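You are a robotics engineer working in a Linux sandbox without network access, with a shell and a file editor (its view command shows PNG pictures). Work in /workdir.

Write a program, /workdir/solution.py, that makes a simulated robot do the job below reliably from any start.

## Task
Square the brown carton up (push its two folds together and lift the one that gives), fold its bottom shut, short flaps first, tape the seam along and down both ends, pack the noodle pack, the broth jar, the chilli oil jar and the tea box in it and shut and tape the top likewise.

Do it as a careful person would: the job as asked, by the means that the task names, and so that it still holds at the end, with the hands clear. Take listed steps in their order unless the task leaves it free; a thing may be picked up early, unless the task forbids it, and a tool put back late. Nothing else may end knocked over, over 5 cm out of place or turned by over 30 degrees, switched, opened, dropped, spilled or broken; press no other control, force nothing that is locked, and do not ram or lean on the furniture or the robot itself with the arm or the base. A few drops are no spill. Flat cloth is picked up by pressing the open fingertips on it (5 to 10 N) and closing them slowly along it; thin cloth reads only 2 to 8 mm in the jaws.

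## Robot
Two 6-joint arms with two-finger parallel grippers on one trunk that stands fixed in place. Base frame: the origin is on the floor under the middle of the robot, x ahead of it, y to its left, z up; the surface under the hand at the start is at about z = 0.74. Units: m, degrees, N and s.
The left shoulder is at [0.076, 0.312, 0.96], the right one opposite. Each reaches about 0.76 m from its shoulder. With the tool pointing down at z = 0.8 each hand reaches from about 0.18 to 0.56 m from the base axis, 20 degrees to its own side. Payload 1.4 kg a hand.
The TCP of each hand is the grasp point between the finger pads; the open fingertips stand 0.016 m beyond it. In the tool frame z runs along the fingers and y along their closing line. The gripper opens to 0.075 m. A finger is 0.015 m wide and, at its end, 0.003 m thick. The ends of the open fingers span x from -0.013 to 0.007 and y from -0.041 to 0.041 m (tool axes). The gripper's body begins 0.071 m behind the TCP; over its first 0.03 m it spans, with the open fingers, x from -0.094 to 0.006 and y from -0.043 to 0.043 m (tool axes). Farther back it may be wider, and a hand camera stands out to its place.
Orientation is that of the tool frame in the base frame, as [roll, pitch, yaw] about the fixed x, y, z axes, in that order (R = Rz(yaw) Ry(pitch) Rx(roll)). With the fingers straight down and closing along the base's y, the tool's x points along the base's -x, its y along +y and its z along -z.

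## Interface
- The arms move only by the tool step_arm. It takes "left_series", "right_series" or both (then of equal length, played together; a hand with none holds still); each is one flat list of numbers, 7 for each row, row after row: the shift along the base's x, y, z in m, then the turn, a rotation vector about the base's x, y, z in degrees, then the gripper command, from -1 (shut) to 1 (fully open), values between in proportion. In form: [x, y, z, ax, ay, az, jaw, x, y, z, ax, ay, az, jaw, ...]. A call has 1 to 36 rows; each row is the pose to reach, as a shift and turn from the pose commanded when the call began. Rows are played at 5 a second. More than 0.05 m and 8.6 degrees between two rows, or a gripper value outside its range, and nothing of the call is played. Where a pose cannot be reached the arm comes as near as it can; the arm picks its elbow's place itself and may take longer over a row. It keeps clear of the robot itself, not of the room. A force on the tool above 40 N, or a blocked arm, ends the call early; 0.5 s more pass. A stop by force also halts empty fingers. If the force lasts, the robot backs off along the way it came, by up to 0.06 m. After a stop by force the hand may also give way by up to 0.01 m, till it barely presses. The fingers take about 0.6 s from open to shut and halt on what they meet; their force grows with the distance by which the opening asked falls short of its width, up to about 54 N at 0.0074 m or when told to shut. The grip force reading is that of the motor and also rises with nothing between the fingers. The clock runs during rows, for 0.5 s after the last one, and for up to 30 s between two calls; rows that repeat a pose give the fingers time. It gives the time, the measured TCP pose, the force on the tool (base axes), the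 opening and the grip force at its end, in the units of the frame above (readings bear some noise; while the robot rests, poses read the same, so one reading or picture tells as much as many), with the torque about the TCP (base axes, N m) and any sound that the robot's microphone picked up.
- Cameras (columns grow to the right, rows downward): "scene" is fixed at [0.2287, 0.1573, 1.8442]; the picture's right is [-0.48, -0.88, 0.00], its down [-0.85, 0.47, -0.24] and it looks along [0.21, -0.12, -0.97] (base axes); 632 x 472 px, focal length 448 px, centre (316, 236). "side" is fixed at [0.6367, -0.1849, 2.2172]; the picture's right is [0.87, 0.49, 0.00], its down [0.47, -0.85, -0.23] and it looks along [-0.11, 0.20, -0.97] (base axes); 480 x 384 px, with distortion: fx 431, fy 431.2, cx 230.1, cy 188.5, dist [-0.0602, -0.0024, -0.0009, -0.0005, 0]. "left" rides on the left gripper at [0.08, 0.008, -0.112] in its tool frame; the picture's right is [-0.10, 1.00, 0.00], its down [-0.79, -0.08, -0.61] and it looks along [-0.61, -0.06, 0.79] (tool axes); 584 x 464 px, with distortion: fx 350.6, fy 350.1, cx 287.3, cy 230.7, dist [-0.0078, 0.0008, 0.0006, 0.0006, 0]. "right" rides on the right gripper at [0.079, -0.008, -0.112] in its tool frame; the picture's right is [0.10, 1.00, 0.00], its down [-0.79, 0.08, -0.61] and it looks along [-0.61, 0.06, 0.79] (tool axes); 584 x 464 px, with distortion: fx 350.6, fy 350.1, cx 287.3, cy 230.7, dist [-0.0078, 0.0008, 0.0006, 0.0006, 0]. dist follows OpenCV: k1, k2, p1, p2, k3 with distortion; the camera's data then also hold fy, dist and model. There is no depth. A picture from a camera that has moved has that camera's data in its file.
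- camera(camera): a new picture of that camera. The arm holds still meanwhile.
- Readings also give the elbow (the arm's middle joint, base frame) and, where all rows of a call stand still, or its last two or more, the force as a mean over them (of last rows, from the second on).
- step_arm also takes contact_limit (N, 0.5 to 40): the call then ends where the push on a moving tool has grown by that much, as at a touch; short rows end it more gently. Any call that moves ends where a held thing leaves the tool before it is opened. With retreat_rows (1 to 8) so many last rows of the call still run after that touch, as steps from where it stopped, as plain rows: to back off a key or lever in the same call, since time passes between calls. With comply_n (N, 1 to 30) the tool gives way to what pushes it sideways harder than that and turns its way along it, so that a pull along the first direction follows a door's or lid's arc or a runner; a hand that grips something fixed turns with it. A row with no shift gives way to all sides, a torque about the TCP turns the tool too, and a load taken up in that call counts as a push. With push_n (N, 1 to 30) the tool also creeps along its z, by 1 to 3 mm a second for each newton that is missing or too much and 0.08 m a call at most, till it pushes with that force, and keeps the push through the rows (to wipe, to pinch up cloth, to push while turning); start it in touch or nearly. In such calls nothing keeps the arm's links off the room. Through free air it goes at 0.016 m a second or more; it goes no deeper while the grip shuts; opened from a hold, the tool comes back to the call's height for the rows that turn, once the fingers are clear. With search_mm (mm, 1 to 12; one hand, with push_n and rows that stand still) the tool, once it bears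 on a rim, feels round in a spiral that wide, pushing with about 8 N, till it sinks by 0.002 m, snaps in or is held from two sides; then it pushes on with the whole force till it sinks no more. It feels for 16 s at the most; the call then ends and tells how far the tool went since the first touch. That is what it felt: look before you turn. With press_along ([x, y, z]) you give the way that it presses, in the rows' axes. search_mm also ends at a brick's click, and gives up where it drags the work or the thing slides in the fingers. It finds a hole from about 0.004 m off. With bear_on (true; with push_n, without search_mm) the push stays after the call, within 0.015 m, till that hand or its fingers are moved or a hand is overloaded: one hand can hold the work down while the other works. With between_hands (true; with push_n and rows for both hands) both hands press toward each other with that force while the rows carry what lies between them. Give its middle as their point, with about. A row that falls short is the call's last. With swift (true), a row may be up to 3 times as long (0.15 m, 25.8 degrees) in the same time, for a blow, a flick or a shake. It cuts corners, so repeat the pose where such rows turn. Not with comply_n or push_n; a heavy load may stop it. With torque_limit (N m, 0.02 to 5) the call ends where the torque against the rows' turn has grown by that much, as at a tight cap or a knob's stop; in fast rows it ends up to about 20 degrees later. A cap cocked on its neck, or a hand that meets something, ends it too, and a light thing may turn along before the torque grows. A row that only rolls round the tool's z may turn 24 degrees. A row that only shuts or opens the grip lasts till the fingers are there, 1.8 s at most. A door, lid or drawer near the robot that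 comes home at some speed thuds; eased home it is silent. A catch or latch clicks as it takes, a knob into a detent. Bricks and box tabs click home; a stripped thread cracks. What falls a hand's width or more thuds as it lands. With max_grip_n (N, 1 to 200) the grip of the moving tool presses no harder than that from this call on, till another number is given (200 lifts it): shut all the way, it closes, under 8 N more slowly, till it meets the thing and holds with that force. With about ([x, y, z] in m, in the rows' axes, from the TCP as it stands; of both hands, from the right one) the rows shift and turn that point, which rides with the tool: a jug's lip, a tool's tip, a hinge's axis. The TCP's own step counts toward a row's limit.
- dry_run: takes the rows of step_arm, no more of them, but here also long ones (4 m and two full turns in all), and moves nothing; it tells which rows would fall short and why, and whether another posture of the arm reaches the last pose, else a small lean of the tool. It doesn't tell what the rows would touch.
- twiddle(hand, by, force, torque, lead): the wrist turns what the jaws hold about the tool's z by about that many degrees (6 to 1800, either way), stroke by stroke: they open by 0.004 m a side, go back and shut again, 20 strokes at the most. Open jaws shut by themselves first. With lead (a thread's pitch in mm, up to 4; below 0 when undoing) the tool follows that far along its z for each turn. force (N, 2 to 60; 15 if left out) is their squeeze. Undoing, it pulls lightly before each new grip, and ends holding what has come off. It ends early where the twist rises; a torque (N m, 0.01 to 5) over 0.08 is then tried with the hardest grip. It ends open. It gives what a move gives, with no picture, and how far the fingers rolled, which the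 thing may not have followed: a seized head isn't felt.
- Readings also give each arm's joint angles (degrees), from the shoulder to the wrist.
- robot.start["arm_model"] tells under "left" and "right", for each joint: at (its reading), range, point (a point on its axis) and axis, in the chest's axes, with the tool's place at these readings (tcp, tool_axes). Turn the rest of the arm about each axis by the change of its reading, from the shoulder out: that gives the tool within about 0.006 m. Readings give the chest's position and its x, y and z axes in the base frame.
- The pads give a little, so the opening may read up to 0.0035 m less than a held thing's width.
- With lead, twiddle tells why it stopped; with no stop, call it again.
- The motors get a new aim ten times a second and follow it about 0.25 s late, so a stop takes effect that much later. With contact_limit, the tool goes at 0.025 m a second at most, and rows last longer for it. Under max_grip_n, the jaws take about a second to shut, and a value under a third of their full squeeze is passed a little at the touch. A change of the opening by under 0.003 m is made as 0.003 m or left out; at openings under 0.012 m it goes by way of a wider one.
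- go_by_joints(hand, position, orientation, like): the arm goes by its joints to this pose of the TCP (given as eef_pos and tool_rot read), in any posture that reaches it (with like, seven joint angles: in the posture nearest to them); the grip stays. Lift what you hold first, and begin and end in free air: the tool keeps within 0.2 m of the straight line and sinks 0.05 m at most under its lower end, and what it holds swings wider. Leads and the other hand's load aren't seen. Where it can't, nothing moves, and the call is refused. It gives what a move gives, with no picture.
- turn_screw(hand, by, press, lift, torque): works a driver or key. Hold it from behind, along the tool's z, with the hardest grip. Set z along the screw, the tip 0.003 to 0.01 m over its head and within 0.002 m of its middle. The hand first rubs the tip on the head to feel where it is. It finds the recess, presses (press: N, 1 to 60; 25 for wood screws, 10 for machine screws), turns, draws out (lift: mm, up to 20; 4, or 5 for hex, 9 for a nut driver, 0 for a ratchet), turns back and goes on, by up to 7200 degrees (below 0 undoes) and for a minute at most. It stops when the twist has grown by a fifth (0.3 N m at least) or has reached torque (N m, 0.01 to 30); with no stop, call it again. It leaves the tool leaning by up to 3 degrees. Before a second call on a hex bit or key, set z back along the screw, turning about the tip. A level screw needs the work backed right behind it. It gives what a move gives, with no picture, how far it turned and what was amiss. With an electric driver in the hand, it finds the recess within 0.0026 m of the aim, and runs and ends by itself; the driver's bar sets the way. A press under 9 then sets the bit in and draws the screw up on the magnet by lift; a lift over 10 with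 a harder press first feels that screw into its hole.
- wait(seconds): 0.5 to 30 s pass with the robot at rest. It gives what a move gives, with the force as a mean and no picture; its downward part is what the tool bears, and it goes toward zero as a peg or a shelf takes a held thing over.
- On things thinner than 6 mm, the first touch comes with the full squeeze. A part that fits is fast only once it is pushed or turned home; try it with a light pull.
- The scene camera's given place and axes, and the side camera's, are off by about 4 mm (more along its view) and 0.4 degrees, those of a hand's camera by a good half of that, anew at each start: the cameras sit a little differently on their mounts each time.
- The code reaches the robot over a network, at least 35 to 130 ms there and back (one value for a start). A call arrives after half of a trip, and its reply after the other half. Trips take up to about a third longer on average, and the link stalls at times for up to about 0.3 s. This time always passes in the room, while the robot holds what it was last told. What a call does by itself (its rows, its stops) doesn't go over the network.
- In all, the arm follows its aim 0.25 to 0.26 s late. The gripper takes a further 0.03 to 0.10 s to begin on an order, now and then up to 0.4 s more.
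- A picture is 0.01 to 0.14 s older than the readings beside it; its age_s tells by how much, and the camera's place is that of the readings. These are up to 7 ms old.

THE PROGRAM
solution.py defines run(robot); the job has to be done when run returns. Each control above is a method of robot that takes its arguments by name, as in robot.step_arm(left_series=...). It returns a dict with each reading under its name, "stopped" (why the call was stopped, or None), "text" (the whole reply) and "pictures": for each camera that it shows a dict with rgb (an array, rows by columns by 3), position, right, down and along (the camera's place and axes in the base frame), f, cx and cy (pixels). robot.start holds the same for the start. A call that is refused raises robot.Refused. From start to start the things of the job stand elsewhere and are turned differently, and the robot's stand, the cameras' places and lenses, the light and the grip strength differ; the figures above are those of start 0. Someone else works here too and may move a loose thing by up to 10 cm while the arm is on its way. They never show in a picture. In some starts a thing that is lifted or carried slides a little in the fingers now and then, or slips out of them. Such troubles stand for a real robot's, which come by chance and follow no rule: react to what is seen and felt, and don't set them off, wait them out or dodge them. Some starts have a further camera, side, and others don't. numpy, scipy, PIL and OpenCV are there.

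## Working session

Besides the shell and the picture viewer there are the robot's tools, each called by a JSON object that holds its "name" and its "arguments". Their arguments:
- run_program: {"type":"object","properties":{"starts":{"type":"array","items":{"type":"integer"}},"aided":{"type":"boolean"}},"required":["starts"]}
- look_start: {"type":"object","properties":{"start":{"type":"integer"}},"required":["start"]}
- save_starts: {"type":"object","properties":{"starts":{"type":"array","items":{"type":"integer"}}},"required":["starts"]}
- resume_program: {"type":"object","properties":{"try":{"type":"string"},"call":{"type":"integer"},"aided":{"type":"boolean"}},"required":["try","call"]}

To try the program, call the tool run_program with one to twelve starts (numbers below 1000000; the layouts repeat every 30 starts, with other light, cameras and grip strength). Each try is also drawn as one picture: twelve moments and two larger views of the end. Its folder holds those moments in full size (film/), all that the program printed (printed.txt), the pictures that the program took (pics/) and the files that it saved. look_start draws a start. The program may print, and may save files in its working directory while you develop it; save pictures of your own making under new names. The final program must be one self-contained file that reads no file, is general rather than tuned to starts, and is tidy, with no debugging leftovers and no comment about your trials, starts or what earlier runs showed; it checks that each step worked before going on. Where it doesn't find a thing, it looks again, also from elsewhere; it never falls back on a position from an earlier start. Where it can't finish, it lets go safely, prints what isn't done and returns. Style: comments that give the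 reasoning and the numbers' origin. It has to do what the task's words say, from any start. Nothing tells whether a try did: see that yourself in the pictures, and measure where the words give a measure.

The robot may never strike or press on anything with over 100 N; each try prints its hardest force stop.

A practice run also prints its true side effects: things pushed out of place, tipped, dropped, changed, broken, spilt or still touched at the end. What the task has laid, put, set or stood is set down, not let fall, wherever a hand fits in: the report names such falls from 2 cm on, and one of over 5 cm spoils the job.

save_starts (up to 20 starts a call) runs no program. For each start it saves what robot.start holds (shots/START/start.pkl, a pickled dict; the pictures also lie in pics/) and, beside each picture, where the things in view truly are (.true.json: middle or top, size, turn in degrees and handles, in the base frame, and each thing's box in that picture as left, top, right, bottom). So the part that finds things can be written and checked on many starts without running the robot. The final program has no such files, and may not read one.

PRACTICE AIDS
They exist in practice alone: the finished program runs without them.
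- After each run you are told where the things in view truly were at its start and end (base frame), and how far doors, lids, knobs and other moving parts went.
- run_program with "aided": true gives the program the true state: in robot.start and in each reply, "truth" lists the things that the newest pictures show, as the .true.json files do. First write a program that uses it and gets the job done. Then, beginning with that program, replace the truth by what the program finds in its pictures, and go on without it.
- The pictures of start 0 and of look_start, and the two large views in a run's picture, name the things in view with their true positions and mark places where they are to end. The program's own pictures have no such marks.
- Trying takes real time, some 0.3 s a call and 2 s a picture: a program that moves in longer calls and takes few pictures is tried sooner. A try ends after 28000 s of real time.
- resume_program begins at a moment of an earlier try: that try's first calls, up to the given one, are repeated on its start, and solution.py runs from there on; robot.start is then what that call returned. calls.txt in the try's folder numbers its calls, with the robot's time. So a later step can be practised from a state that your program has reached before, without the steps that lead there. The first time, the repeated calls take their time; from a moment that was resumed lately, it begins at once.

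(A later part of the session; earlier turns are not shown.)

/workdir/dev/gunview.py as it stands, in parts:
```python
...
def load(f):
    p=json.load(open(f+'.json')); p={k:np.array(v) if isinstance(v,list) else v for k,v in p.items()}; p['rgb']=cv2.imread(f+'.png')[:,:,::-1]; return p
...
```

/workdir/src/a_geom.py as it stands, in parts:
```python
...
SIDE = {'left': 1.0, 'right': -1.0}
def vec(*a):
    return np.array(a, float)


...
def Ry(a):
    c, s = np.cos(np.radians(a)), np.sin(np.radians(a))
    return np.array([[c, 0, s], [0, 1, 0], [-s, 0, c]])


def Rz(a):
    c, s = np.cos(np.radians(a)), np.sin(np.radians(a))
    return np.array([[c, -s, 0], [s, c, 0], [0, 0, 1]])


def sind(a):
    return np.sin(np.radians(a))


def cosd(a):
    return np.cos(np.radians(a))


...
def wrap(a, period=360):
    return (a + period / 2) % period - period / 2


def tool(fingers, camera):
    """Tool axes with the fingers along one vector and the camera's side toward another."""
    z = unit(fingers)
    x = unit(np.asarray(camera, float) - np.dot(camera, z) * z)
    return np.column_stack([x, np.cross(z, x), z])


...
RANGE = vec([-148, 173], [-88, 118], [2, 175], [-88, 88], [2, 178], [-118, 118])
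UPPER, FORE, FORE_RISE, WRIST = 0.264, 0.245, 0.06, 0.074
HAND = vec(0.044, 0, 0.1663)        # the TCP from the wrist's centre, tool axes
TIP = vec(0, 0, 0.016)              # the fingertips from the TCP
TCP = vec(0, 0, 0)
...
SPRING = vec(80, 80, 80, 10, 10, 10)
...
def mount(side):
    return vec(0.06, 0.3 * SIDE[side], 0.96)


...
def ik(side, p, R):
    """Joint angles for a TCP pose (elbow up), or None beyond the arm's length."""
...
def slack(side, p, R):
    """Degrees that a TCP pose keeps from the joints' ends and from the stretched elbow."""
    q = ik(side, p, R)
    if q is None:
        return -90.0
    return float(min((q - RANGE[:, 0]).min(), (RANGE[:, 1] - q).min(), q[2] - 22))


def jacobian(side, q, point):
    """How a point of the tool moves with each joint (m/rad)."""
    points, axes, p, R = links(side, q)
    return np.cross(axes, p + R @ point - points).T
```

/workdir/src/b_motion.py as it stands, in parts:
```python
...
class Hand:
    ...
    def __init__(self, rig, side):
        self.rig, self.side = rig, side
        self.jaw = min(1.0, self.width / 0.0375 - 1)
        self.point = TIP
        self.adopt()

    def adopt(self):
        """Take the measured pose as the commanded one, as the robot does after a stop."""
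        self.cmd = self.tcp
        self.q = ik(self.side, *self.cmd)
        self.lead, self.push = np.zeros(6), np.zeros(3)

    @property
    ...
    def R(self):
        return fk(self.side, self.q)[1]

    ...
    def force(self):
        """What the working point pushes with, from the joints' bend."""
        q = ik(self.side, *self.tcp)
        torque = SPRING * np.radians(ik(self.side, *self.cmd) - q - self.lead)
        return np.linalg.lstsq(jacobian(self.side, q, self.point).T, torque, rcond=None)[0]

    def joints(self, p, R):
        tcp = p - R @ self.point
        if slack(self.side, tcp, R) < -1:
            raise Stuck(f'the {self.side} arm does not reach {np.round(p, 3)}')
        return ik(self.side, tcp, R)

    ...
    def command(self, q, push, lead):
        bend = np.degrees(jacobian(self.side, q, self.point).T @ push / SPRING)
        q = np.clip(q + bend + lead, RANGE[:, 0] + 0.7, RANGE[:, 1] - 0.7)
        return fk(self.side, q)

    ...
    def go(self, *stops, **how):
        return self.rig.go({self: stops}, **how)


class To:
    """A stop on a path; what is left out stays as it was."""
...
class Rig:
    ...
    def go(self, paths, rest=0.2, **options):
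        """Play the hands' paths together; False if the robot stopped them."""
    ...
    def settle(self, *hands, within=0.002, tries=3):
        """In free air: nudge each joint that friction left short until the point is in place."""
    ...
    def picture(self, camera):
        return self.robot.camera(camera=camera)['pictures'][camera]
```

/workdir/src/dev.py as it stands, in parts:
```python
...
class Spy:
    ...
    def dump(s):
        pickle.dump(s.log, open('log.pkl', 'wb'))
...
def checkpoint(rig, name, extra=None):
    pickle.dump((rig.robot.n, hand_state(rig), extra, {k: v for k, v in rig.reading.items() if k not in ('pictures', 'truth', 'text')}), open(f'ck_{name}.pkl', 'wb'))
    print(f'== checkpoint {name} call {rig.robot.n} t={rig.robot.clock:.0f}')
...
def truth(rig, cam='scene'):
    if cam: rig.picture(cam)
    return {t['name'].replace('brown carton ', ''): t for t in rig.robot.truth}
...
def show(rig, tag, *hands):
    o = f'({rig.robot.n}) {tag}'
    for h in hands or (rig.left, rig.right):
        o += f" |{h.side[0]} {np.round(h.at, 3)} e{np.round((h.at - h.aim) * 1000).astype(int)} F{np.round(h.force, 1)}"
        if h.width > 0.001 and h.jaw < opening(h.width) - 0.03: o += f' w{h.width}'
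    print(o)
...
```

```bash
cd /workdir && cat dev/gunview.py dev/z.py dev/m.py dev/lay.py; ls runs/*/pics | head -80; cat dev/sum.txt | cut -c1-220 | head -40
```

```text
import sys,json,pickle,numpy as np,cv2
sys.path.insert(0,'dev'); from lay import *
def load(f):
    p=json.load(open(f+'.json')); p={k:np.array(v) if isinstance(v,list) else v for k,v in p.items()}; p['rgb']=cv2.imread(f+'.png')[:,:,::-1]; return p
def gv(p,g,z,res=0.0005):
    a=np.radians(g['yaw']); u=np.array([np.cos(a),np.sin(a),0]); v=np.array([-np.sin(a),np.cos(a),0])
    B,A=np.meshgrid(np.arange(0.09,-0.09,-res),np.arange(-0.18,0.18,res),indexing='ij')
    P=np.array(g['centre'])*[1,1,0]+A[...,None]*u+B[...,None]*v+[0,0,z]
    uv=proj(p,P).astype(np.float32)
    im=cv2.remap(p['rgb'][:,:,::-1].copy(),uv[...,0],uv[...,1],cv2.INTER_CUBIC)
    im=(255*(im/255.)**0.7).astype(np.uint8)
    for x in np.arange(-0.15,0.16,0.05): cv2.line(im,(int((x+.18)/res),0),(int((x+.18)/res),8),(0,255,0),1)
    f=lambda x,y:(int((x+.18)/res),int((.09-y)/res))
    cv2.rectangle(im,f(-.1535,.0625),f(.1535,-.0625),(255,0,255),1)
    h=np.array(g['handles'][0])-g['centre']; cv2.circle(im,f(h@u,h@v),3,(0,255,0),1)
    return im
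if __name__=='__main__':
    ims=[]
    for s,c,z in ((0,'scene',.798),(17,'scene',.798),(25,'scene',.798),(1,'scene',.743),(16,'scene',.743),(23,'scene',.743)):
        d=pickle.load(open(f'shots/{s}/start.pkl','rb')); ims.append(gv(d['pictures'][c],truth(s)['red tape gun'],z))
    cv2.imwrite('dev/img/m.png',np.hstack([np.vstack(ims[:3]),np.vstack(ims[3:])]))
    H=[]
    for s in range(30):
        g=truth(s).get('red tape gun')
        if g: a=np.radians(g['yaw']); h=np.array(g['handles'][0])-g['centre']; H.append([h[0]*np.cos(a)+h[1]*np.sin(a),-h[0]*np.sin(a)+h[1]*np.cos(a)])
    print(np.mean(H,0),np.std(H,0))
#!/usr/bin/env python3
# z.py cols scale  file:x0,y0,x1,y1 ...
import sys,cv2,numpy as np,os
c=int(sys.argv[1]); sc=float(sys.argv[2]); ims=[]
for a in sys.argv[3:]:
    f,b=a.split(':'); x0,y0,x1,y1=map(int,b.split(','))
    im=cv2.imread(f)[y0:y1,x0:x1]; im=(255*(im/255.)**0.7).astype(np.uint8)
    im=cv2.resize(im,None,fx=sc,fy=sc,interpolation=cv2.INTER_CUBIC)
    cv2.putText(im,os.path.basename(f)[:-4],(4,16),0,0.55,(0,255,0),1); ims.append(im)
H=max(i.shape[0] for i in ims);W=max(i.shape[1] for i in ims)
ims=[np.pad(i,((0,H-i.shape[0]),(0,W-i.shape[1]),(0,0))) for i in ims]
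while len(ims)%c: ims.append(ims[0]*0)
cv2.imwrite('/workdir/dev/img/m.png',np.vstack([np.hstack(ims[i:i+c]) for i in range(0,len(ims),c)]))
#!/usr/bin/env python3
# montage: m.py cols scale files...
import sys,cv2,numpy as np,os
c=int(sys.argv[1]); sc=float(sys.argv[2]); ims=[]
for f in sys.argv[3:]:
    im=cv2.imread(f); 
    W,H=int(632*sc),int(472*sc)
    k=min(W/im.shape[1],H/im.shape[0])
    im=cv2.resize(im,None,fx=k,fy=k,interpolation=cv2.INTER_CUBIC if k>1 else cv2.INTER_AREA)
    o=np.zeros((H,W,3),np.uint8); o[:im.shape[0],:im.shape[1]]=im[:H,:W]
    cv2.putText(o,os.path.basename(f)[:-4],(4,16),0,0.55,(0,255,0),1); ims.append(o)
while len(ims)%c: ims.append(ims[0]*0)
cv2.imwrite('/workdir/dev/img/m.png',np.vstack([np.hstack(ims[i:i+c]) for i in range(0,len(ims),c)]))
import json,pickle,glob,numpy as np,cv2
def truth(s):
    T={}
    for f in glob.glob(f'shots/{s}/pics/*.true.json'):
        for t in json.load(open(f))['things']: T[t['name']]=t
    return T
def proj(p,P):
    d=P-p['position']; x=d@p['right']; y=d@p['down']; z=d@p['along']
    x=x/z;y=y/z
    if 'dist' in p:
        k1,k2,p1,p2,k3=p['dist']; r=x*x+y*y; g=1+k1*r+k2*r*r+k3*r**3
        x,y=x*g+2*p1*x*y+p2*(r+2*x*x), y*g+p1*(r+2*y*y)+2*p2*x*y
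    return np.stack([p['f']*x+p['cx'],p.get('fy',p['f'])*y+p['cy']],-1)
def top(p,z=0.745,res=0.003,x0=1.05,x1=0.1,y0=0.7,y1=-0.7):
    X,Y=np.meshgrid(np.arange(x0,x1,-res),np.arange(y0,y1,-res),indexing='ij')
    uv=proj(p,np.stack([X,Y,X*0+z],-1)).astype(np.float32)
    return cv2.remap(p['rgb'][:,:,::-1].copy(),uv[...,0],uv[...,1],cv2.INTER_CUBIC)
if __name__=='__main__':
  for k in range(2):
    ims=[]
    for s in range(15*k,15*k+15):
        d=pickle.load(open(f'shots/{s}/start.pkl','rb'))
        im=top(d['pictures']['scene'])
        cv2.putText(im,str(s),(10,30),0,1,(0,255,0),2)
        T=truth(s)
        for n,t in T.items():
            if 'size' in t and 'centre' in t:
                c=t['centre']; a=np.radians(t['yaw']); u=np.array([np.cos(a),np.sin(a)])*t['size'][0]/2; v=np.array([-np.sin(a),np.cos(a)])*t['size'][1]/2
                pts=np.array([c[:2]+i*u+j*v for i,j in((1,1),(1,-1),(-1,-1),(-1,1))])
                cv2.polylines(im,[np.stack([(0.7-pts[:,1])/.003,(1.05-pts[:,0])/.003],-1).astype(np.int32)],True,(255,0,255),1)
        ims.append(im)
        g=lambda n:(T[n].get('centre',T[n].get('top'))[:2],T[n]['yaw']) if n in T else None
        print(s,'side' in d['pictures'],'in',g('brown carton inside'),T['brown carton inside']['size'],T['brown carton inside']['top'][2],'gun',g('red tape gun'),'N',g('noodle pack'),'T',g('tea box')[0],'B',g('broth jar')[0],'C',g('chilli oil jar')[0], np.round(d['pictures']['scene']['position'],2),d['pictures']['scene']['f'])
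    ims.append(ims[0]*0)
    cv2.imwrite(f'dev/img/lay{k}.png',np.vstack([np.hstack(ims[i:i+4]) for i in range(0,16,4)]))
runs/003_start0/pics:
000_left.json
000_left.png
000_right.json
000_right.png
000_scene.json
000_scene.png
000_side.json
000_side.png
003_right.json
003_right.png
005_right.json
005_right.png
008_right.json
008_right.png
010_right.json
010_right.png
012_right.json
012_right.png
015_right.json
015_right.png
019_left.json
019_left.png
020_scene.json
020_scene.png

runs/004_start0/pics:
000_left.json
000_left.png
000_right.json
000_right.png
000_scene.json
000_scene.png
000_side.json
000_side.png

runs/005_start0/pics:
000_left.json
000_left.png
000_right.json
000_right.png
000_scene.json
000_scene.png
000_side.json
000_side.png
004_right.json
004_right.png
006_right.json
006_right.png
009_right.json
009_right.png
011_right.json
011_right.png
012_scene.json
012_scene.png
014_left.json
014_left.png
017_left.json
017_left.png
019_left.json
019_left.png
023_right.json
023_right.png
026_left.json
026_left.png
028_left.json
028_left.png
029_scene.json
029_scene.png

runs/006_start0/pics:
000_left.json
000_left.png
000_right.json
000_right.png
000_scene.json
000_scene.png
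000_side.json
000_side.png
013_scene.json
-- 0 ['scene', 'right', 'left', 'side'] chest [-0.0001, 0.0001, 0.9601] L [0.2517, 0.4725, 1.0058] R [0.2724, -0.4505, 0.9611] [0.2287 0.1573 1.8442]
    brown carton {'centre': [0.494, 0.032, 0.742], 'size': [0.22, 0.091, 0.004], 'yaw': -79.0, 'foot_top_z': [0.74, 0.743]}
    noodle pack {'centre': [0.526, 0.315, 0.761], 'size': [0.115, 0.05, 0.042], 'yaw': 98.0, 'foot_top_z': [0.74, 0.782]}
    brown carton inside {'top': [0.455, 0.024, 0.813], 'size': [0.208, 0.128], 'yaw': -79.0}
    broth jar {'centre': [0.611, -0.252, 0.773], 'size': [0.052, 0.052, 0.066], 'yaw': -84.0, 'foot_top_z': [0.74, 0.806]}
    chilli oil jar {'centre': [0.682, -0.185, 0.769], 'size': [0.044, 0.044, 0.058], 'yaw': -12.0, 'foot_top_z': [0.74, 0.798]}
    tea box {'centre': [0.739, 0.296, 0.77], 'size': [0.048, 0.048, 0.06], 'yaw': -172.0, 'foot_top_z': [0.74, 0.8]}
    red tape gun {'centre': [0.588, -0.437, 0.769], 'size': [0.307, 0.125, 0.058], 'yaw': -8.0, 'foot_top_z': [0.74, 0.798], 'handles': [[0.493, -0.442, 0.769]]}
    brown carton right bottom flap {'centre': [0.453, -0.16, 0.744], 'handles': [[0.422, -0.143, 0.743]], 'axis': [-0.19, 0.98, -0.03], 'pivot': [0.488, -0.153, 0.744], 'now': -0.0}
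    brown carton back bottom flap {'centre': [0.441, -0.121, 0.751], 'handles': [[0.421, -0.161, 0.751]], 'axis': [0.19, -0.98, 0.0], 'pivot': [0.476, -0.114, 0.751], 'now': 0.0}
-- 1 ['scene', 'right', 'left', 'side'] chest [0.0001, -0.0, 0.9598] L [0.3263, 0.2648, 0.9858] R [0.3035, -0.3864, 0.9626] [0.7934 0.5502 1.696 ]
    brown carton {'centre': [0.444, 0.194, 0.742], 'size': [0.22, 0.091, 0.004], 'yaw': 22.0, 'foot_top_z': [0.74, 0.743]}
    noodle pack {'centre': [0.727, 0.392, 0.761], 'size': [0.115, 0.05, 0.042], 'yaw': 137.0, 'foot_top_z': [0.74, 0.782]}
    brown carton inside {'top': [0.459, 0.157, 0.813], 'size': [0.208, 0.128], 'yaw': 22.0}
    broth jar {'centre': [0.602, -0.006, 0.773], 'size': [0.052, 0.052, 0.066], 'yaw': -91.0, 'foot_top_z': [0.74, 0.806]}
    chilli oil jar {'centre': [0.483, -0.045, 0.769], 'size': [0.044, 0.044, 0.058], 'yaw': -54.0, 'foot_top_z': [0.74, 0.798]}
    tea box {'centre': [0.422, 0.391, 0.77], 'size': [0.048, 0.048, 0.06], 'yaw': 138.0, 'foot_top_z': [0.74, 0.8]}
    brown carton left top flap {'centre': [0.378, 0.25, 0.748], 'handles': [[0.367, 0.276, 0.748]], 'axis': [-0.93, -0.38, -0.03], 'pivot': [0.391, 0.217, 0.748], 'now': 0.0}
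    brown carton front top flap {'centre': [0.413, 0.269, 0.742], 'handles': [[0.403, 0.294, 0.742]], 'axis': [0.93, 0.38, 0.0], 'pivot': [0.427, 0.236, 0.742], 'now': 0.0}
    brown carton left wall {'centre': [0.407, 0.179, 0.748], 'axis': [0.38, -0.93, 0.0], 'pivot': [0.472, 0.205, 0.749], 'now': 2.0}
    red tape gun {'centre': [0.438, -0.26, 0.769], 'size': [0.307, 0.125, 0.058], 'yaw': 15.0, 'foot_top_z': [0.74, 0.798], 'handles': [[0.352, -0.3, 0.769]]}
    brown carton left bottom flap {'centre': [0.436, 0.107, 0.748], 'handles': [[0.467, 0.09, 0.749]], 'axis': [0.93, 0.38, 0.03], 'pivot': [0.423, 0.14, 0.748], 'now': 0.0}
    brown carton front bottom flap {'centre': [0.475, 0.118, 0.742], 'handles': [[0.452, 0.08, 0.742]], 'axis': [-0.93, -0.38, 0.0], 'pivot': [0.461, 0.151, 0.742], 'now': 0.0}
    brown carton back top flap {'centre': [0.543, 0.322, 0.751], 'handles': [[0.533, 0.347, 0.751]], 'axis': [-0.93, -0.38, 0.0], 'pivot': [0.556, 0.289, 0.751], 'now': 0.0}
    brown carton back wall {'centre': [0.574, 0.246, 0.751], 'axis': [0.38, -0.93, 0.0], 'pivot': [0.676, 0.288, 0.749], 'now': 178.0}
    brown carton back bottom flap {'centre': [0.604, 0.171, 0.751], 'handles': [[0.648, 0.159, 0.751]], 'axis': [0.93, 0.38, 0.0], 'pivot': [0.591, 0.204, 0.751], 'now': 0.0}
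    brown carton right bottom flap {'centre': [0.64, 0.19, 0.744], 'handles': [[0.629, 0.156, 0.743]], 'axis': [-0.93, -0.38, -0.03], 'pivot': [0.627, 0.223, 0.744], 'now': -0.0}
-- 2 ['scene', 'right', 'left', 'side'] chest [0.0002, -0.0001, 0.9599] L [0.2822, 0.1785, 1.0062] R [0.3197, -0.0873, 0.9646] [-0.0065  0.5704  1.4965]
    noodle pack {'centre': [0.349, 0.302, 0.761], 'size': [0.115, 0.05, 0.042], 'yaw': -29.0, 'foot_top_z': [0.74, 0.782]}
    brown carton inside {'top': [0.525, 0.132, 0.813], 'size': [0.208, 0.128], 'yaw': -168.0}
    broth jar {'centre': [0.391, -0.212, 0.773], 'size': [0.052, 0.052, 0.066], 'yaw': 45.0, 'foot_top_z': [0.74, 0.806]}
    chilli oil jar {'centre': [0.572, -0.156, 0.769], 'size': [0.044, 0.044, 0.058], 'yaw': 159.0, 'foot_top_z': [0.74, 0.798]}
    tea box {'centre': [0.475, 0.293, 0.77], 'size': [0.048, 0.048, 0.06], 'yaw': -59.0, 'foot_top_z': [0.74, 0.8]}
    brown carton right top flap {'centre': [0.372, -0.019, 0.744], 'handles': [[0.377, -0.046, 0.744]], 'axis': [-0.98, -0.2, 0.03], 'pivot': [0.365, 0.016, 0.744], 'now': -0.0}
    brown carton back top flap {'centre': [0.412, -0.015, 0.751], 'handles': [[0.417, -0.042, 0.751]], 'axis': [0.98, 0.2, 0.0], 'pivot': [0.405, 0.02, 0.751], 'now': 0.0}
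    brown carton right wall {'centre': [0.356, 0.056, 0.744], 'axis': [-0.2, 0.98, 0.0], 'pivot': [0.425, 0.071, 0.743], 'now': 2.0}
    brown carton right bottom flap {'centre': [0.341, 0.132, 0.744], 'handles': [[0.357, 0.164, 0.743]], 'axis': [0.98, 0.2, -0.03], 'pivot': [0.348, 0.097, 0.744], 'now': -0.0}
    brown carton back bottom flap {'centre': [0.379, 0.144, 0.751], 'handles': [[0.339, 0.164, 0.751]], 'axis': [-0.98, -0.2, 0.0], 'pivot': [0.386, 0.109, 0.751], 'now': 0.0}
    brown carton back wall {'centre': [0.396, 0.065, 0.751], 'axis': [-0.2, 0.98, 0.0], 'pivot': [0.288, 0.042, 0.749], 'now': 178.0}
    brown carton front top flap {'centre': [0.549, 0.013, 0.742], 'handles': [[0.554, -0.014, 0.742]], 'axis': [-0.98, -0.2, 0.0], 'pivot': [0.542, 0.048, 0.742], 'now': 0.0}
```

```bash
cd /workdir && python3 dev/m.py 3 0.8 runs/005_start0/pics/0{04,06,09,11,23}_right.png runs/003_start0/pics/0{05,08,10,12}_right.png; cp dev/img/m.png dev/img/m2.png; python3 dev/gunview.py
```

```text
[-0.09344051 -0.01738502] [0.00036444 0.00062374]
```

View /workdir/dev/img/m2.png

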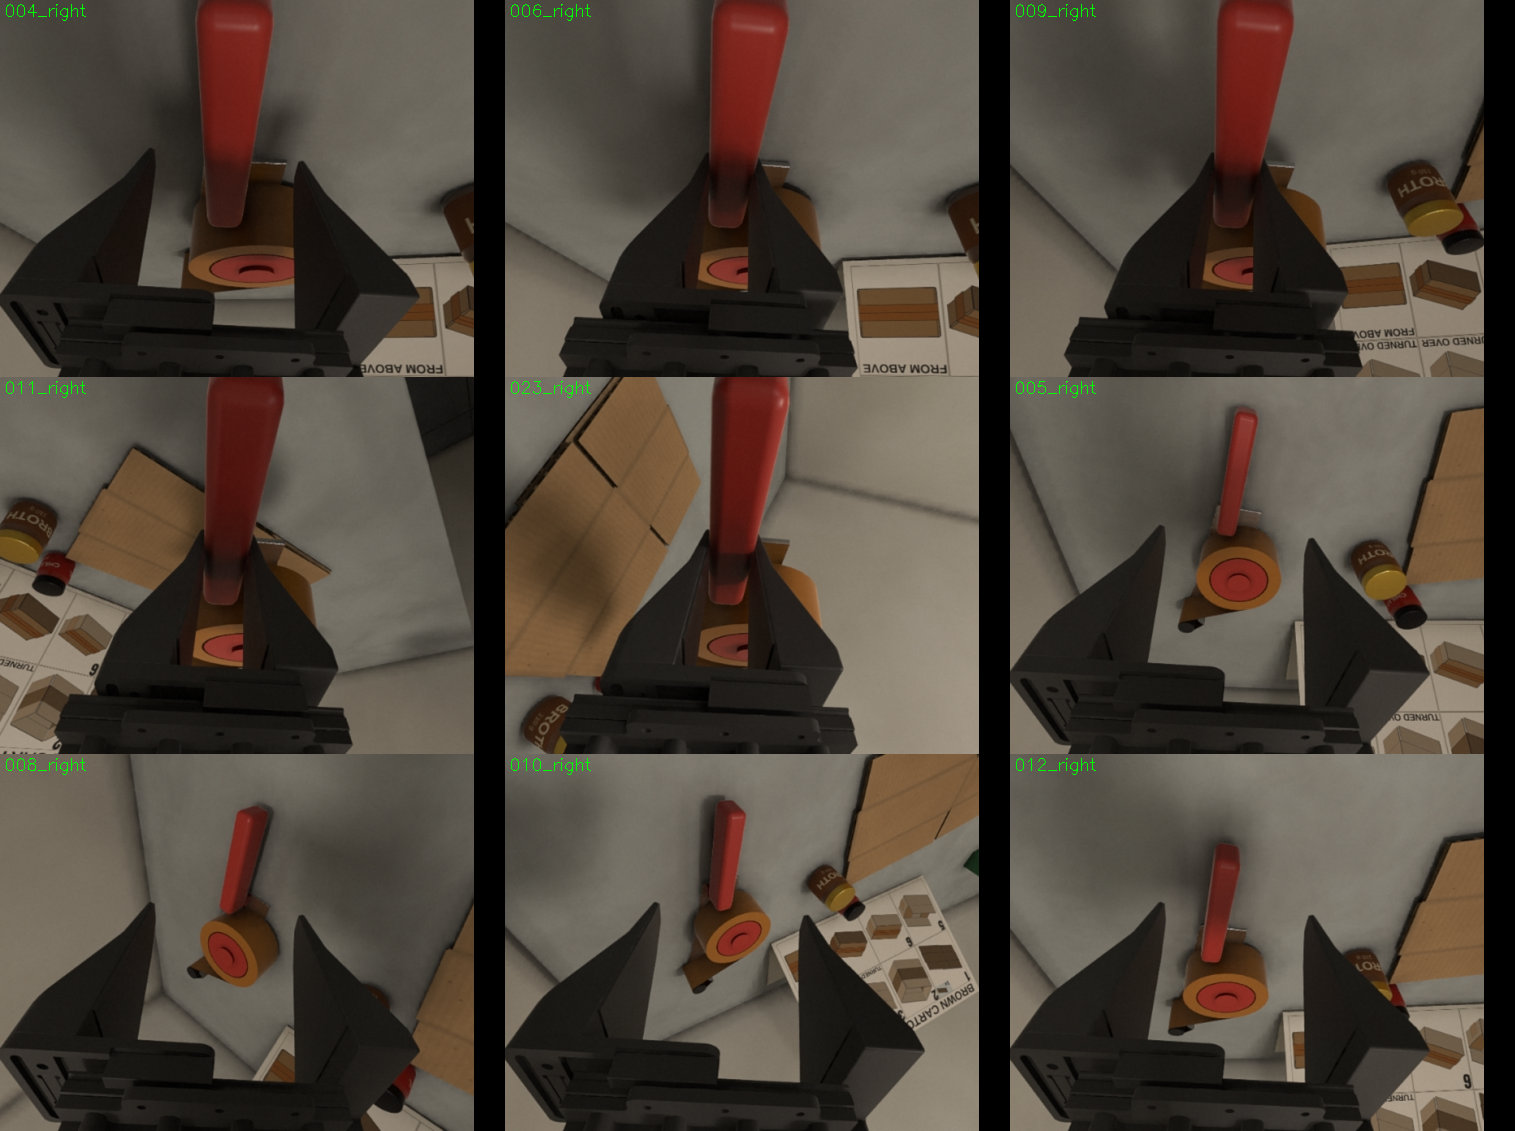

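View /workdir/dev/img/m.png

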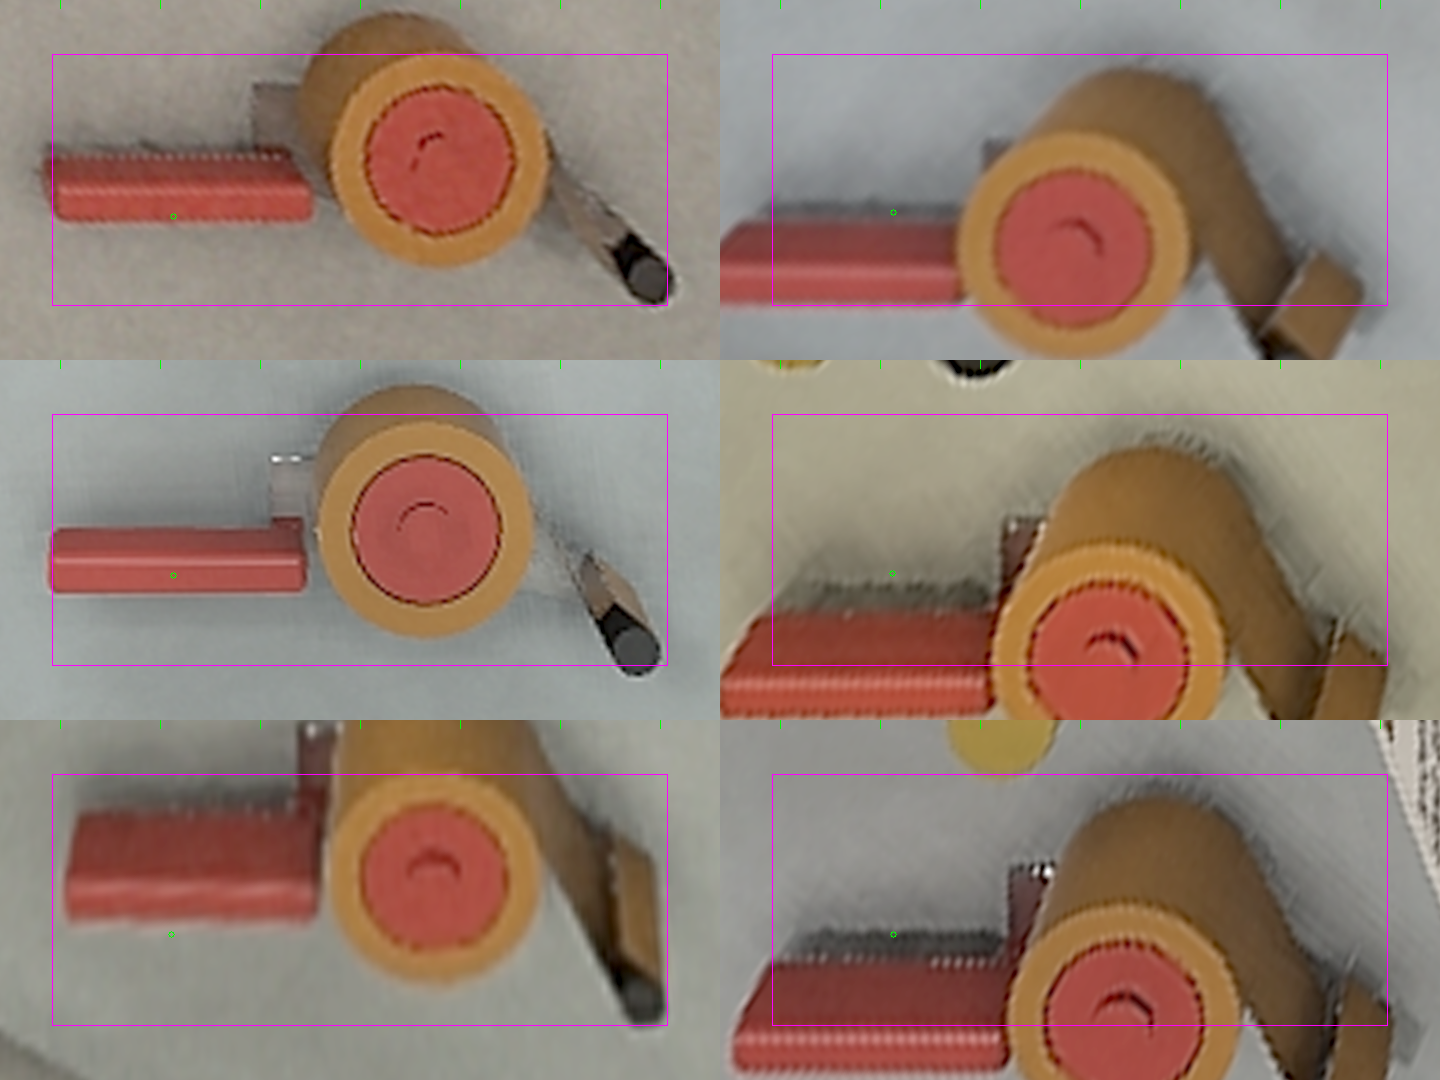

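```bash
cd /workdir && python3 dev/z.py 3 3 runs/005_start0/pics/014_left.png:150,0,450,300 runs/005_start0/pics/017_left.png:150,0,450,300 runs/005_start0/pics/019_left.png:150,0,450,300 runs/005_start0/pics/026_left.png:150,0,450,300 runs/005_start0/pics/028_left.png:150,0,450,300 runs/003_start0/pics/015_right.png:150,0,450,300; python3 -c "
import cv2
i=cv2.imread('dev/img/m.png'); cv2.imwrite('dev/img/m2.png',cv2.resize(i,None,fx=.55,fy=.55,interpolation=cv2.INTER_AREA))"
```

```text
(no output)
```

View /workdir/dev/img/m2.png

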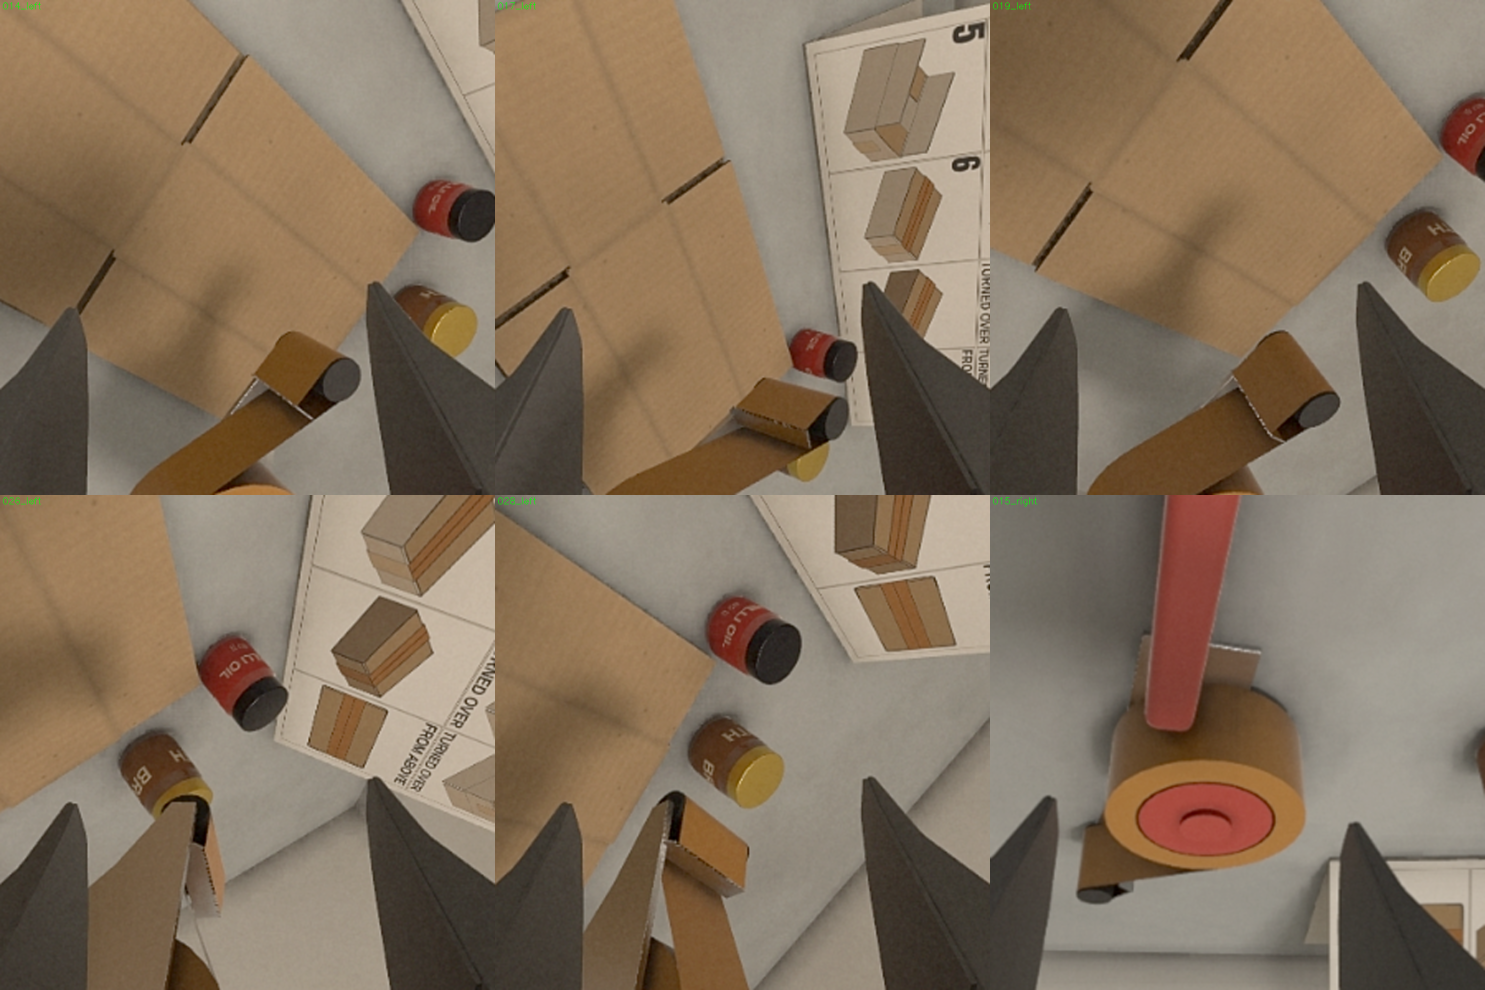

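```bash
cd /workdir && cat > dev/reach_tape.py <<'EOF'
import sys; exec(open('/workdir/src/a_geom.py').read())
ROLLER=vec(.141,-.05,0)
def gun_axes(d,phi):
    gx=-Z*cosd(phi)-d*sind(phi); gz=np.cross(Z,d); return np.column_stack([gx,np.cross(gz,gx),gz])
def pose(r,d,phi,p,grip):
    G=gun_axes(d,phi); T=tool((sind(p),0,-cosd(p)),-X); return r+G@(grip-ROLLER),G@T
def path(c,d,h,a=(0,15,35,60,60,20)):
    r=.0125
    return [(c-d*(.11+r)+Z*(h-.05),a[0]),(c-d*(.11+r)+Z*(h+r),a[1]),(c+Z*(h+r),a[2]),(c+d*(.11+r)+Z*(h+r),a[3]),(c+d*(.11+r)+Z*(h-.05),a[4]),(c+d*(.11+r+.01)+Z*(h-.06),a[5])]
if __name__=='__main__':
  for h in (.897,.834):
    for p in (0,15,30,45):
        out=[]
        for psi in range(60,271,15):
            d=Rz(psi)@X; best=(-99,)
            for cx in np.arange(.3,.61,.03):
                for cy in np.arange(-.3,.16,.05):
                    s=min(slack('right',*pose(r,d,phi,p,vec(-.045,-.0174,.005))) for r,phi in path(vec(cx,cy,0),d,h))
                    best=max(best,(round(s),round(cx,2),round(cy,2)))
            if best[0]>0: out.append(f'{psi}:{best[0]}@{best[1]},{best[2]}')
        print(h,p,' '.join(out))
EOF
python3 dev/reach_tape.py
```

```text
0.897 0 
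0.897 15 
0.897 30 
0.897 45 
0.834 0 
0.834 15 165:5@0.39,-0.25 180:5@0.39,-0.15 195:4@0.3,-0.1
0.834 30 
0.834 45 
```

```bash
cd /workdir && cat > dev/reach_tape2.py <<'EOF'
import sys; sys.path.insert(0,'/workdir/dev')
from reach_tape import *
import functools
# vectorised slack
def vslack(side,p,R):
    s=SIDE[side]; c=p-R@HAND-mount(side); sw=np.arctan2(c[...,1],c[...,0]); cs,sn=np.cos(sw),np.sin(sw)
    A=np.broadcast_to(R@Ry(-90),c.shape[:-1]+(3,3))
    M0=cs[...,None]*A[...,0,:]+sn[...,None]*A[...,1,:]; M1=-sn[...,None]*A[...,0,:]+cs[...,None]*A[...,1,:]; M2=A[...,2,:]
    pitch=np.arctan2(-M2[...,0],M0[...,0]); yaw=np.arcsin(np.clip(M1[...,0],-1,1)); roll=np.arctan2(-M1[...,2],M1[...,1])
    r=np.hypot(c[...,0],c[...,1])-.02-WRIST*np.cos(pitch); z=c[...,2]+WRIST*np.sin(pitch); f=np.hypot(FORE,FORE_RISE)
    k=(r*r+z*z-UPPER**2-f*f)/(2*UPPER*f); b=np.arccos(np.clip(k,-1,1))
    q2=np.degrees(np.arctan2(r,z)-np.arctan2(f*np.sin(b),UPPER+f*k)); q3=np.degrees(b+np.arctan2(FORE_RISE,FORE))
    q=np.stack([-s*np.degrees(sw),q2,q3,wrap(np.degrees(pitch)-q2-q3+90),90+s*np.degrees(yaw),-s*np.degrees(roll)],-1)
    o=np.minimum(np.minimum((q-RANGE[:,0]).min(-1),(RANGE[:,1]-q).min(-1)),q3-22)
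    return np.where(abs(k)>1,-90,o),q
def search(h,p,psi,C,side='right',flip=1,grip=vec(-.045,-.0174,.005),part=None):
    d=Rz(psi)@X; r=.0125; PH=np.arange(-100,131,10)
    W=[(-(.11+r),h-.05,-100,10),(-(.11+r),h-.02,-100,10),(-(.11+r),h+r,-30,10),(-.06,h+r,-30,90),(0,h+r,-30,90),(.06,h+r,-30,90),(.11+r,h+r,60,90),(.11+r,h-.05,60,130)]
    if part: W=[W[i] for i in part]
    T=tool((sind(p),0,-cosd(p)),-flip*X if abs(p)<89 else -flip*Z); best=None
    for a,z,lo,hi in W:
        S=[]
        for phi in PH:
            G=gun_axes(d,phi); S.append(vslack(side,C+a*d+z*Z+G@(grip-ROLLER),G@T)[0] if lo<=phi<=hi else np.full(len(C),-99.))
        S=np.array(S)
        if best is not None:
            pad=np.pad(best,((3,3),(0,0)),constant_values=-99); S=np.minimum(S,np.max([pad[i:i+len(PH)] for i in range(7)],0))
        best=S
    return best.max(0)
C=np.array([[x,y,0] for x in np.arange(.28,.61,.02) for y in np.arange(-.35,.21,.05)])
if __name__=='__main__':
  for flip in (1,-1):
    for h in (.897,.834):
      for p in (-30,-15,0,15,30,45,60):
        out=[]
        for psi in range(0,360,15):
            s=search(h,p,psi,C,flip=flip); i=s.argmax()
            if s[i]>3: out.append(f'{psi}:{s[i]:.0f}@{C[i,0]:.2f},{C[i,1]:.2f}')
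        print(flip,h,p,' '.join(out))
EOF
python3 dev/reach_tape2.py
```

```text
1 0.897 -30 
1 0.897 -15 
1 0.897 0 
1 0.897 15 150:3@0.32,-0.25 165:4@0.36,-0.20 195:3@0.28,-0.10
1 0.897 30 135:3@0.36,-0.35 150:10@0.38,-0.30 165:4@0.40,-0.20 180:4@0.32,-0.10 195:3@0.28,-0.10
1 0.897 45 150:6@0.44,-0.30 165:5@0.42,-0.20 180:6@0.38,-0.10
1 0.897 60 
1 0.834 -30 
1 0.834 -15 
1 0.834 0 
1 0.834 15 120:9@0.28,-0.35 135:7@0.34,-0.35 150:8@0.32,-0.25 165:10@0.38,-0.25 180:9@0.40,-0.15 195:10@0.30,-0.10 210:9@0.28,-0.00
1 0.834 30 120:6@0.30,-0.35 135:11@0.36,-0.35 150:9@0.36,-0.30 165:7@0.36,-0.20 180:11@0.34,-0.20 195:12@0.34,-0.10 210:9@0.28,-0.05
1 0.834 45 135:8@0.36,-0.35 150:10@0.34,-0.30 165:11@0.38,-0.20 180:7@0.38,-0.20 195:12@0.30,-0.15 210:12@0.28,-0.05
1 0.834 60 150:9@0.40,-0.30 165:10@0.42,-0.25 180:9@0.40,-0.15 195:7@0.34,-0.15 210:9@0.28,-0.05
-1 0.897 -30 120:15@0.60,0.10 135:25@0.56,0.20 150:18@0.52,0.20 165:8@0.48,0.20
-1 0.897 -15 60:8@0.60,-0.35 75:11@0.60,-0.35 90:15@0.60,-0.30 105:18@0.60,-0.15 120:31@0.60,-0.00 135:39@0.58,0.15 150:28@0.52,0.20 165:13@0.48,0.20
-1 0.897 0 30:3@0.42,-0.35 45:14@0.48,-0.35 60:26@0.54,-0.35 75:40@0.60,-0.35 90:42@0.60,-0.25 105:44@0.60,-0.10 120:46@0.60,-0.00 135:45@0.44,0.15 150:42@0.30,0.20 165:29@0.28,0.20 180:17@0.28,0.20 195:10@0.28,0.20
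-1 0.897 15 60:12@0.48,-0.35 75:26@0.58,-0.35 90:38@0.60,-0.35 105:44@0.60,-0.30 120:46@0.60,-0.15 135:47@0.54,-0.00 150:46@0.44,0.15 165:47@0.34,0.20 180:37@0.28,0.20 195:14@0.28,0.20
-1 0.897 30 75:14@0.46,-0.35 90:27@0.60,-0.35 105:34@0.56,-0.35 120:36@0.54,-0.30 135:37@0.52,-0.15 150:36@0.46,-0.05 165:36@0.38,0.05 180:36@0.30,0.10 195:15@0.28,0.10
-1 0.897 45 90:9@0.50,-0.35 105:23@0.52,-0.35 120:23@0.48,-0.30 135:24@0.48,-0.15 150:23@0.42,-0.05 165:24@0.36,-0.00 180:23@0.28,0.05 195:9@0.28,-0.00
-1 0.897 60 120:6@0.44,-0.30 135:5@0.42,-0.25 150:4@0.38,-0.15 165:5@0.34,-0.05 180:3@0.28,-0.00
-1 0.834 -30 120:6@0.60,0.10 135:17@0.56,0.20 150:12@0.54,0.20
-1 0.834 -15 90:11@0.60,-0.35 105:13@0.60,-0.15 120:24@0.60,0.05 135:33@0.60,0.15 150:24@0.54,0.20 165:6@0.28,0.20
-1 0.834 0 30:3@0.42,-0.35 45:12@0.48,-0.35 60:21@0.56,-0.35 75:26@0.60,-0.35 90:28@0.60,-0.25 105:31@0.60,-0.10 120:38@0.60,-0.00 135:43@0.52,0.15 150:34@0.52,0.20 165:18@0.28,0.20
-1 0.834 15 60:13@0.50,-0.35 75:27@0.60,-0.35 90:38@0.60,-0.35 105:38@0.60,-0.25 120:42@0.60,-0.05 135:46@0.56,0.05 150:46@0.44,0.20 165:40@0.28,0.20 180:23@0.28,0.20 195:8@0.28,0.20 210:4@0.28,-0.00
-1 0.834 30 75:15@0.50,-0.35 90:27@0.60,-0.35 105:38@0.60,-0.35 120:40@0.58,-0.25 135:41@0.56,-0.15 150:41@0.50,-0.00 165:41@0.40,0.10 180:41@0.30,0.15 195:19@0.28,0.15 210:4@0.28,-0.05
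-1 0.834 45 90:20@0.54,-0.35 105:26@0.56,-0.35 120:29@0.52,-0.35 135:29@0.52,-0.20 150:30@0.48,-0.10 165:28@0.42,-0.05 180:30@0.34,0.05 195:18@0.28,0.10 210:4@0.28,-0.00
-1 0.834 60 105:18@0.50,-0.35 120:24@0.42,-0.35 135:24@0.44,-0.20 150:24@0.40,-0.15 165:24@0.34,-0.00 180:24@0.28,-0.00 195:15@0.28,-0.00
```

```bash
cd /workdir
python3 - <<'EOF'
import re
p='/workdir/src/b_motion.py'; s=open(p).read()
s=s.replace("""        self.point = TIP
        self.adopt()
""","""        self.point = TIP
        self.load = (0.0, TCP)      # the weight held, and where in the tool's axes it hangs
        self.adopt()
""")
s=s.replace("""        self.lead, self.push = np.zeros(6), np.zeros(3)
""","""        self.lead, self.push = -self.sag(self.q), np.zeros(3)

    def sag(self, q):
        \"\"\"Degrees by which the load bends the joints.\"\"\"
        return np.degrees(self.load[0] * jacobian(self.side, q, self.load[1])[2] / SPRING)
""")
s=s.replace("ik(self.side, *self.cmd) - q - self.lead)","ik(self.side, *self.cmd) - q - self.lead - self.sag(q))")
s=s.replace("q = np.clip(q + bend + lead, RANGE","q = np.clip(q + bend + lead + self.sag(q), RANGE")
s=s.replace("self.lead, self.push = -self.sag(self.q), np.zeros(3)","self.lead, self.push = np.zeros(6), np.zeros(3)")
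open(p,'w').write(s)
EOF
cat > src/t1.py <<'EOF'
ROLLER=vec(.141,-.05,0); GRIP=vec(-.05,-.0174,.004)
def gun_axes(d,phi):
    gx=-Z*cosd(phi)-d*sind(phi); gz=np.cross(Z,d); return np.column_stack([gx,np.cross(gz,gx),gz])
def bends(rig,h,tag):
    q=ik(h.side,*h.tcp); print(tag,np.round(q,1),np.round(SPRING*np.radians(ik(h.side,*h.cmd)-q-h.lead),2))
    BEND.append((q,SPRING*np.radians(ik(h.side,*h.cmd)-q-h.lead)))
BEND=[]
def gun(rig):
    g=truth(rig,None)['red tape gun']; return np.array(g['centre']),g['yaw'],g['tilt']
def main(rig, extra):
    L,R=rig.left,rig.right
    truth(rig); c,yaw,_=gun(rig); G=Rz(yaw)
    T=tool(vec(sind(10),0,-cosd(10)),-X); R.point=TCP
    p=c+G@GRIP
    R.go(To(p+.08*Z,G@T,jaw=1)); rig.settle(R); R.go(To(p,speed=.08)); rig.settle(R); R.go(To(jaw=-1),rest=1); show(rig,'grip',R)
    R.go(To(p+.1*Z,speed=.08),rest=.6); bends(rig,R,'up'); print(gun(rig))
    G2=Rz(-95); p2=vec(.40,-.40,p[2])
    R.go(To(p2+.1*Z,G2@T),rest=.6); bends(rig,R,'turned'); print(gun(rig))
    R.go(To(p2,speed=.05),rest=.6); show(rig,'down',R); R.go(To(jaw=1),rest=.8); R.go(To(p2+.1*Z))
    truth(rig); c,yaw,tl=gun(rig); print(c,yaw,tl); G=Rz(yaw)
    T=tool(vec(sind(15),0,-cosd(15)),X); p=c+G@GRIP
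    R.go(To(p+.1*Z,G@T,by_joints=True,spin=60)); rig.settle(R); rig.picture('right'); R.go(To(p,speed=.08)); rig.settle(R); R.go(To(jaw=-1),rest=1); show(rig,'grip2',R)
    R.go(To(p+.15*Z,speed=.08),rest=.6); bends(rig,R,'up'); print(gun(rig))
    R.point=T.T@(ROLLER-GRIP); d=Rz(135)@X
    for phi,z in ((90,.93),(45,.85),(0,.85),(-30,.85),(45,.82)):
        R.go(To(vec(.53,-.1,z),gun_axes(d,phi)@T,by_joints=phi==90),rest=.6); bends(rig,R,f'phi{phi}'); show(rig,'',R); print(gun(rig))
    truth(rig)
    pickle.dump(BEND,open('bend.pkl','wb'))
    checkpoint(rig,'gun',T)
EOF
./mk t1.py
```

```text
(no output)
```

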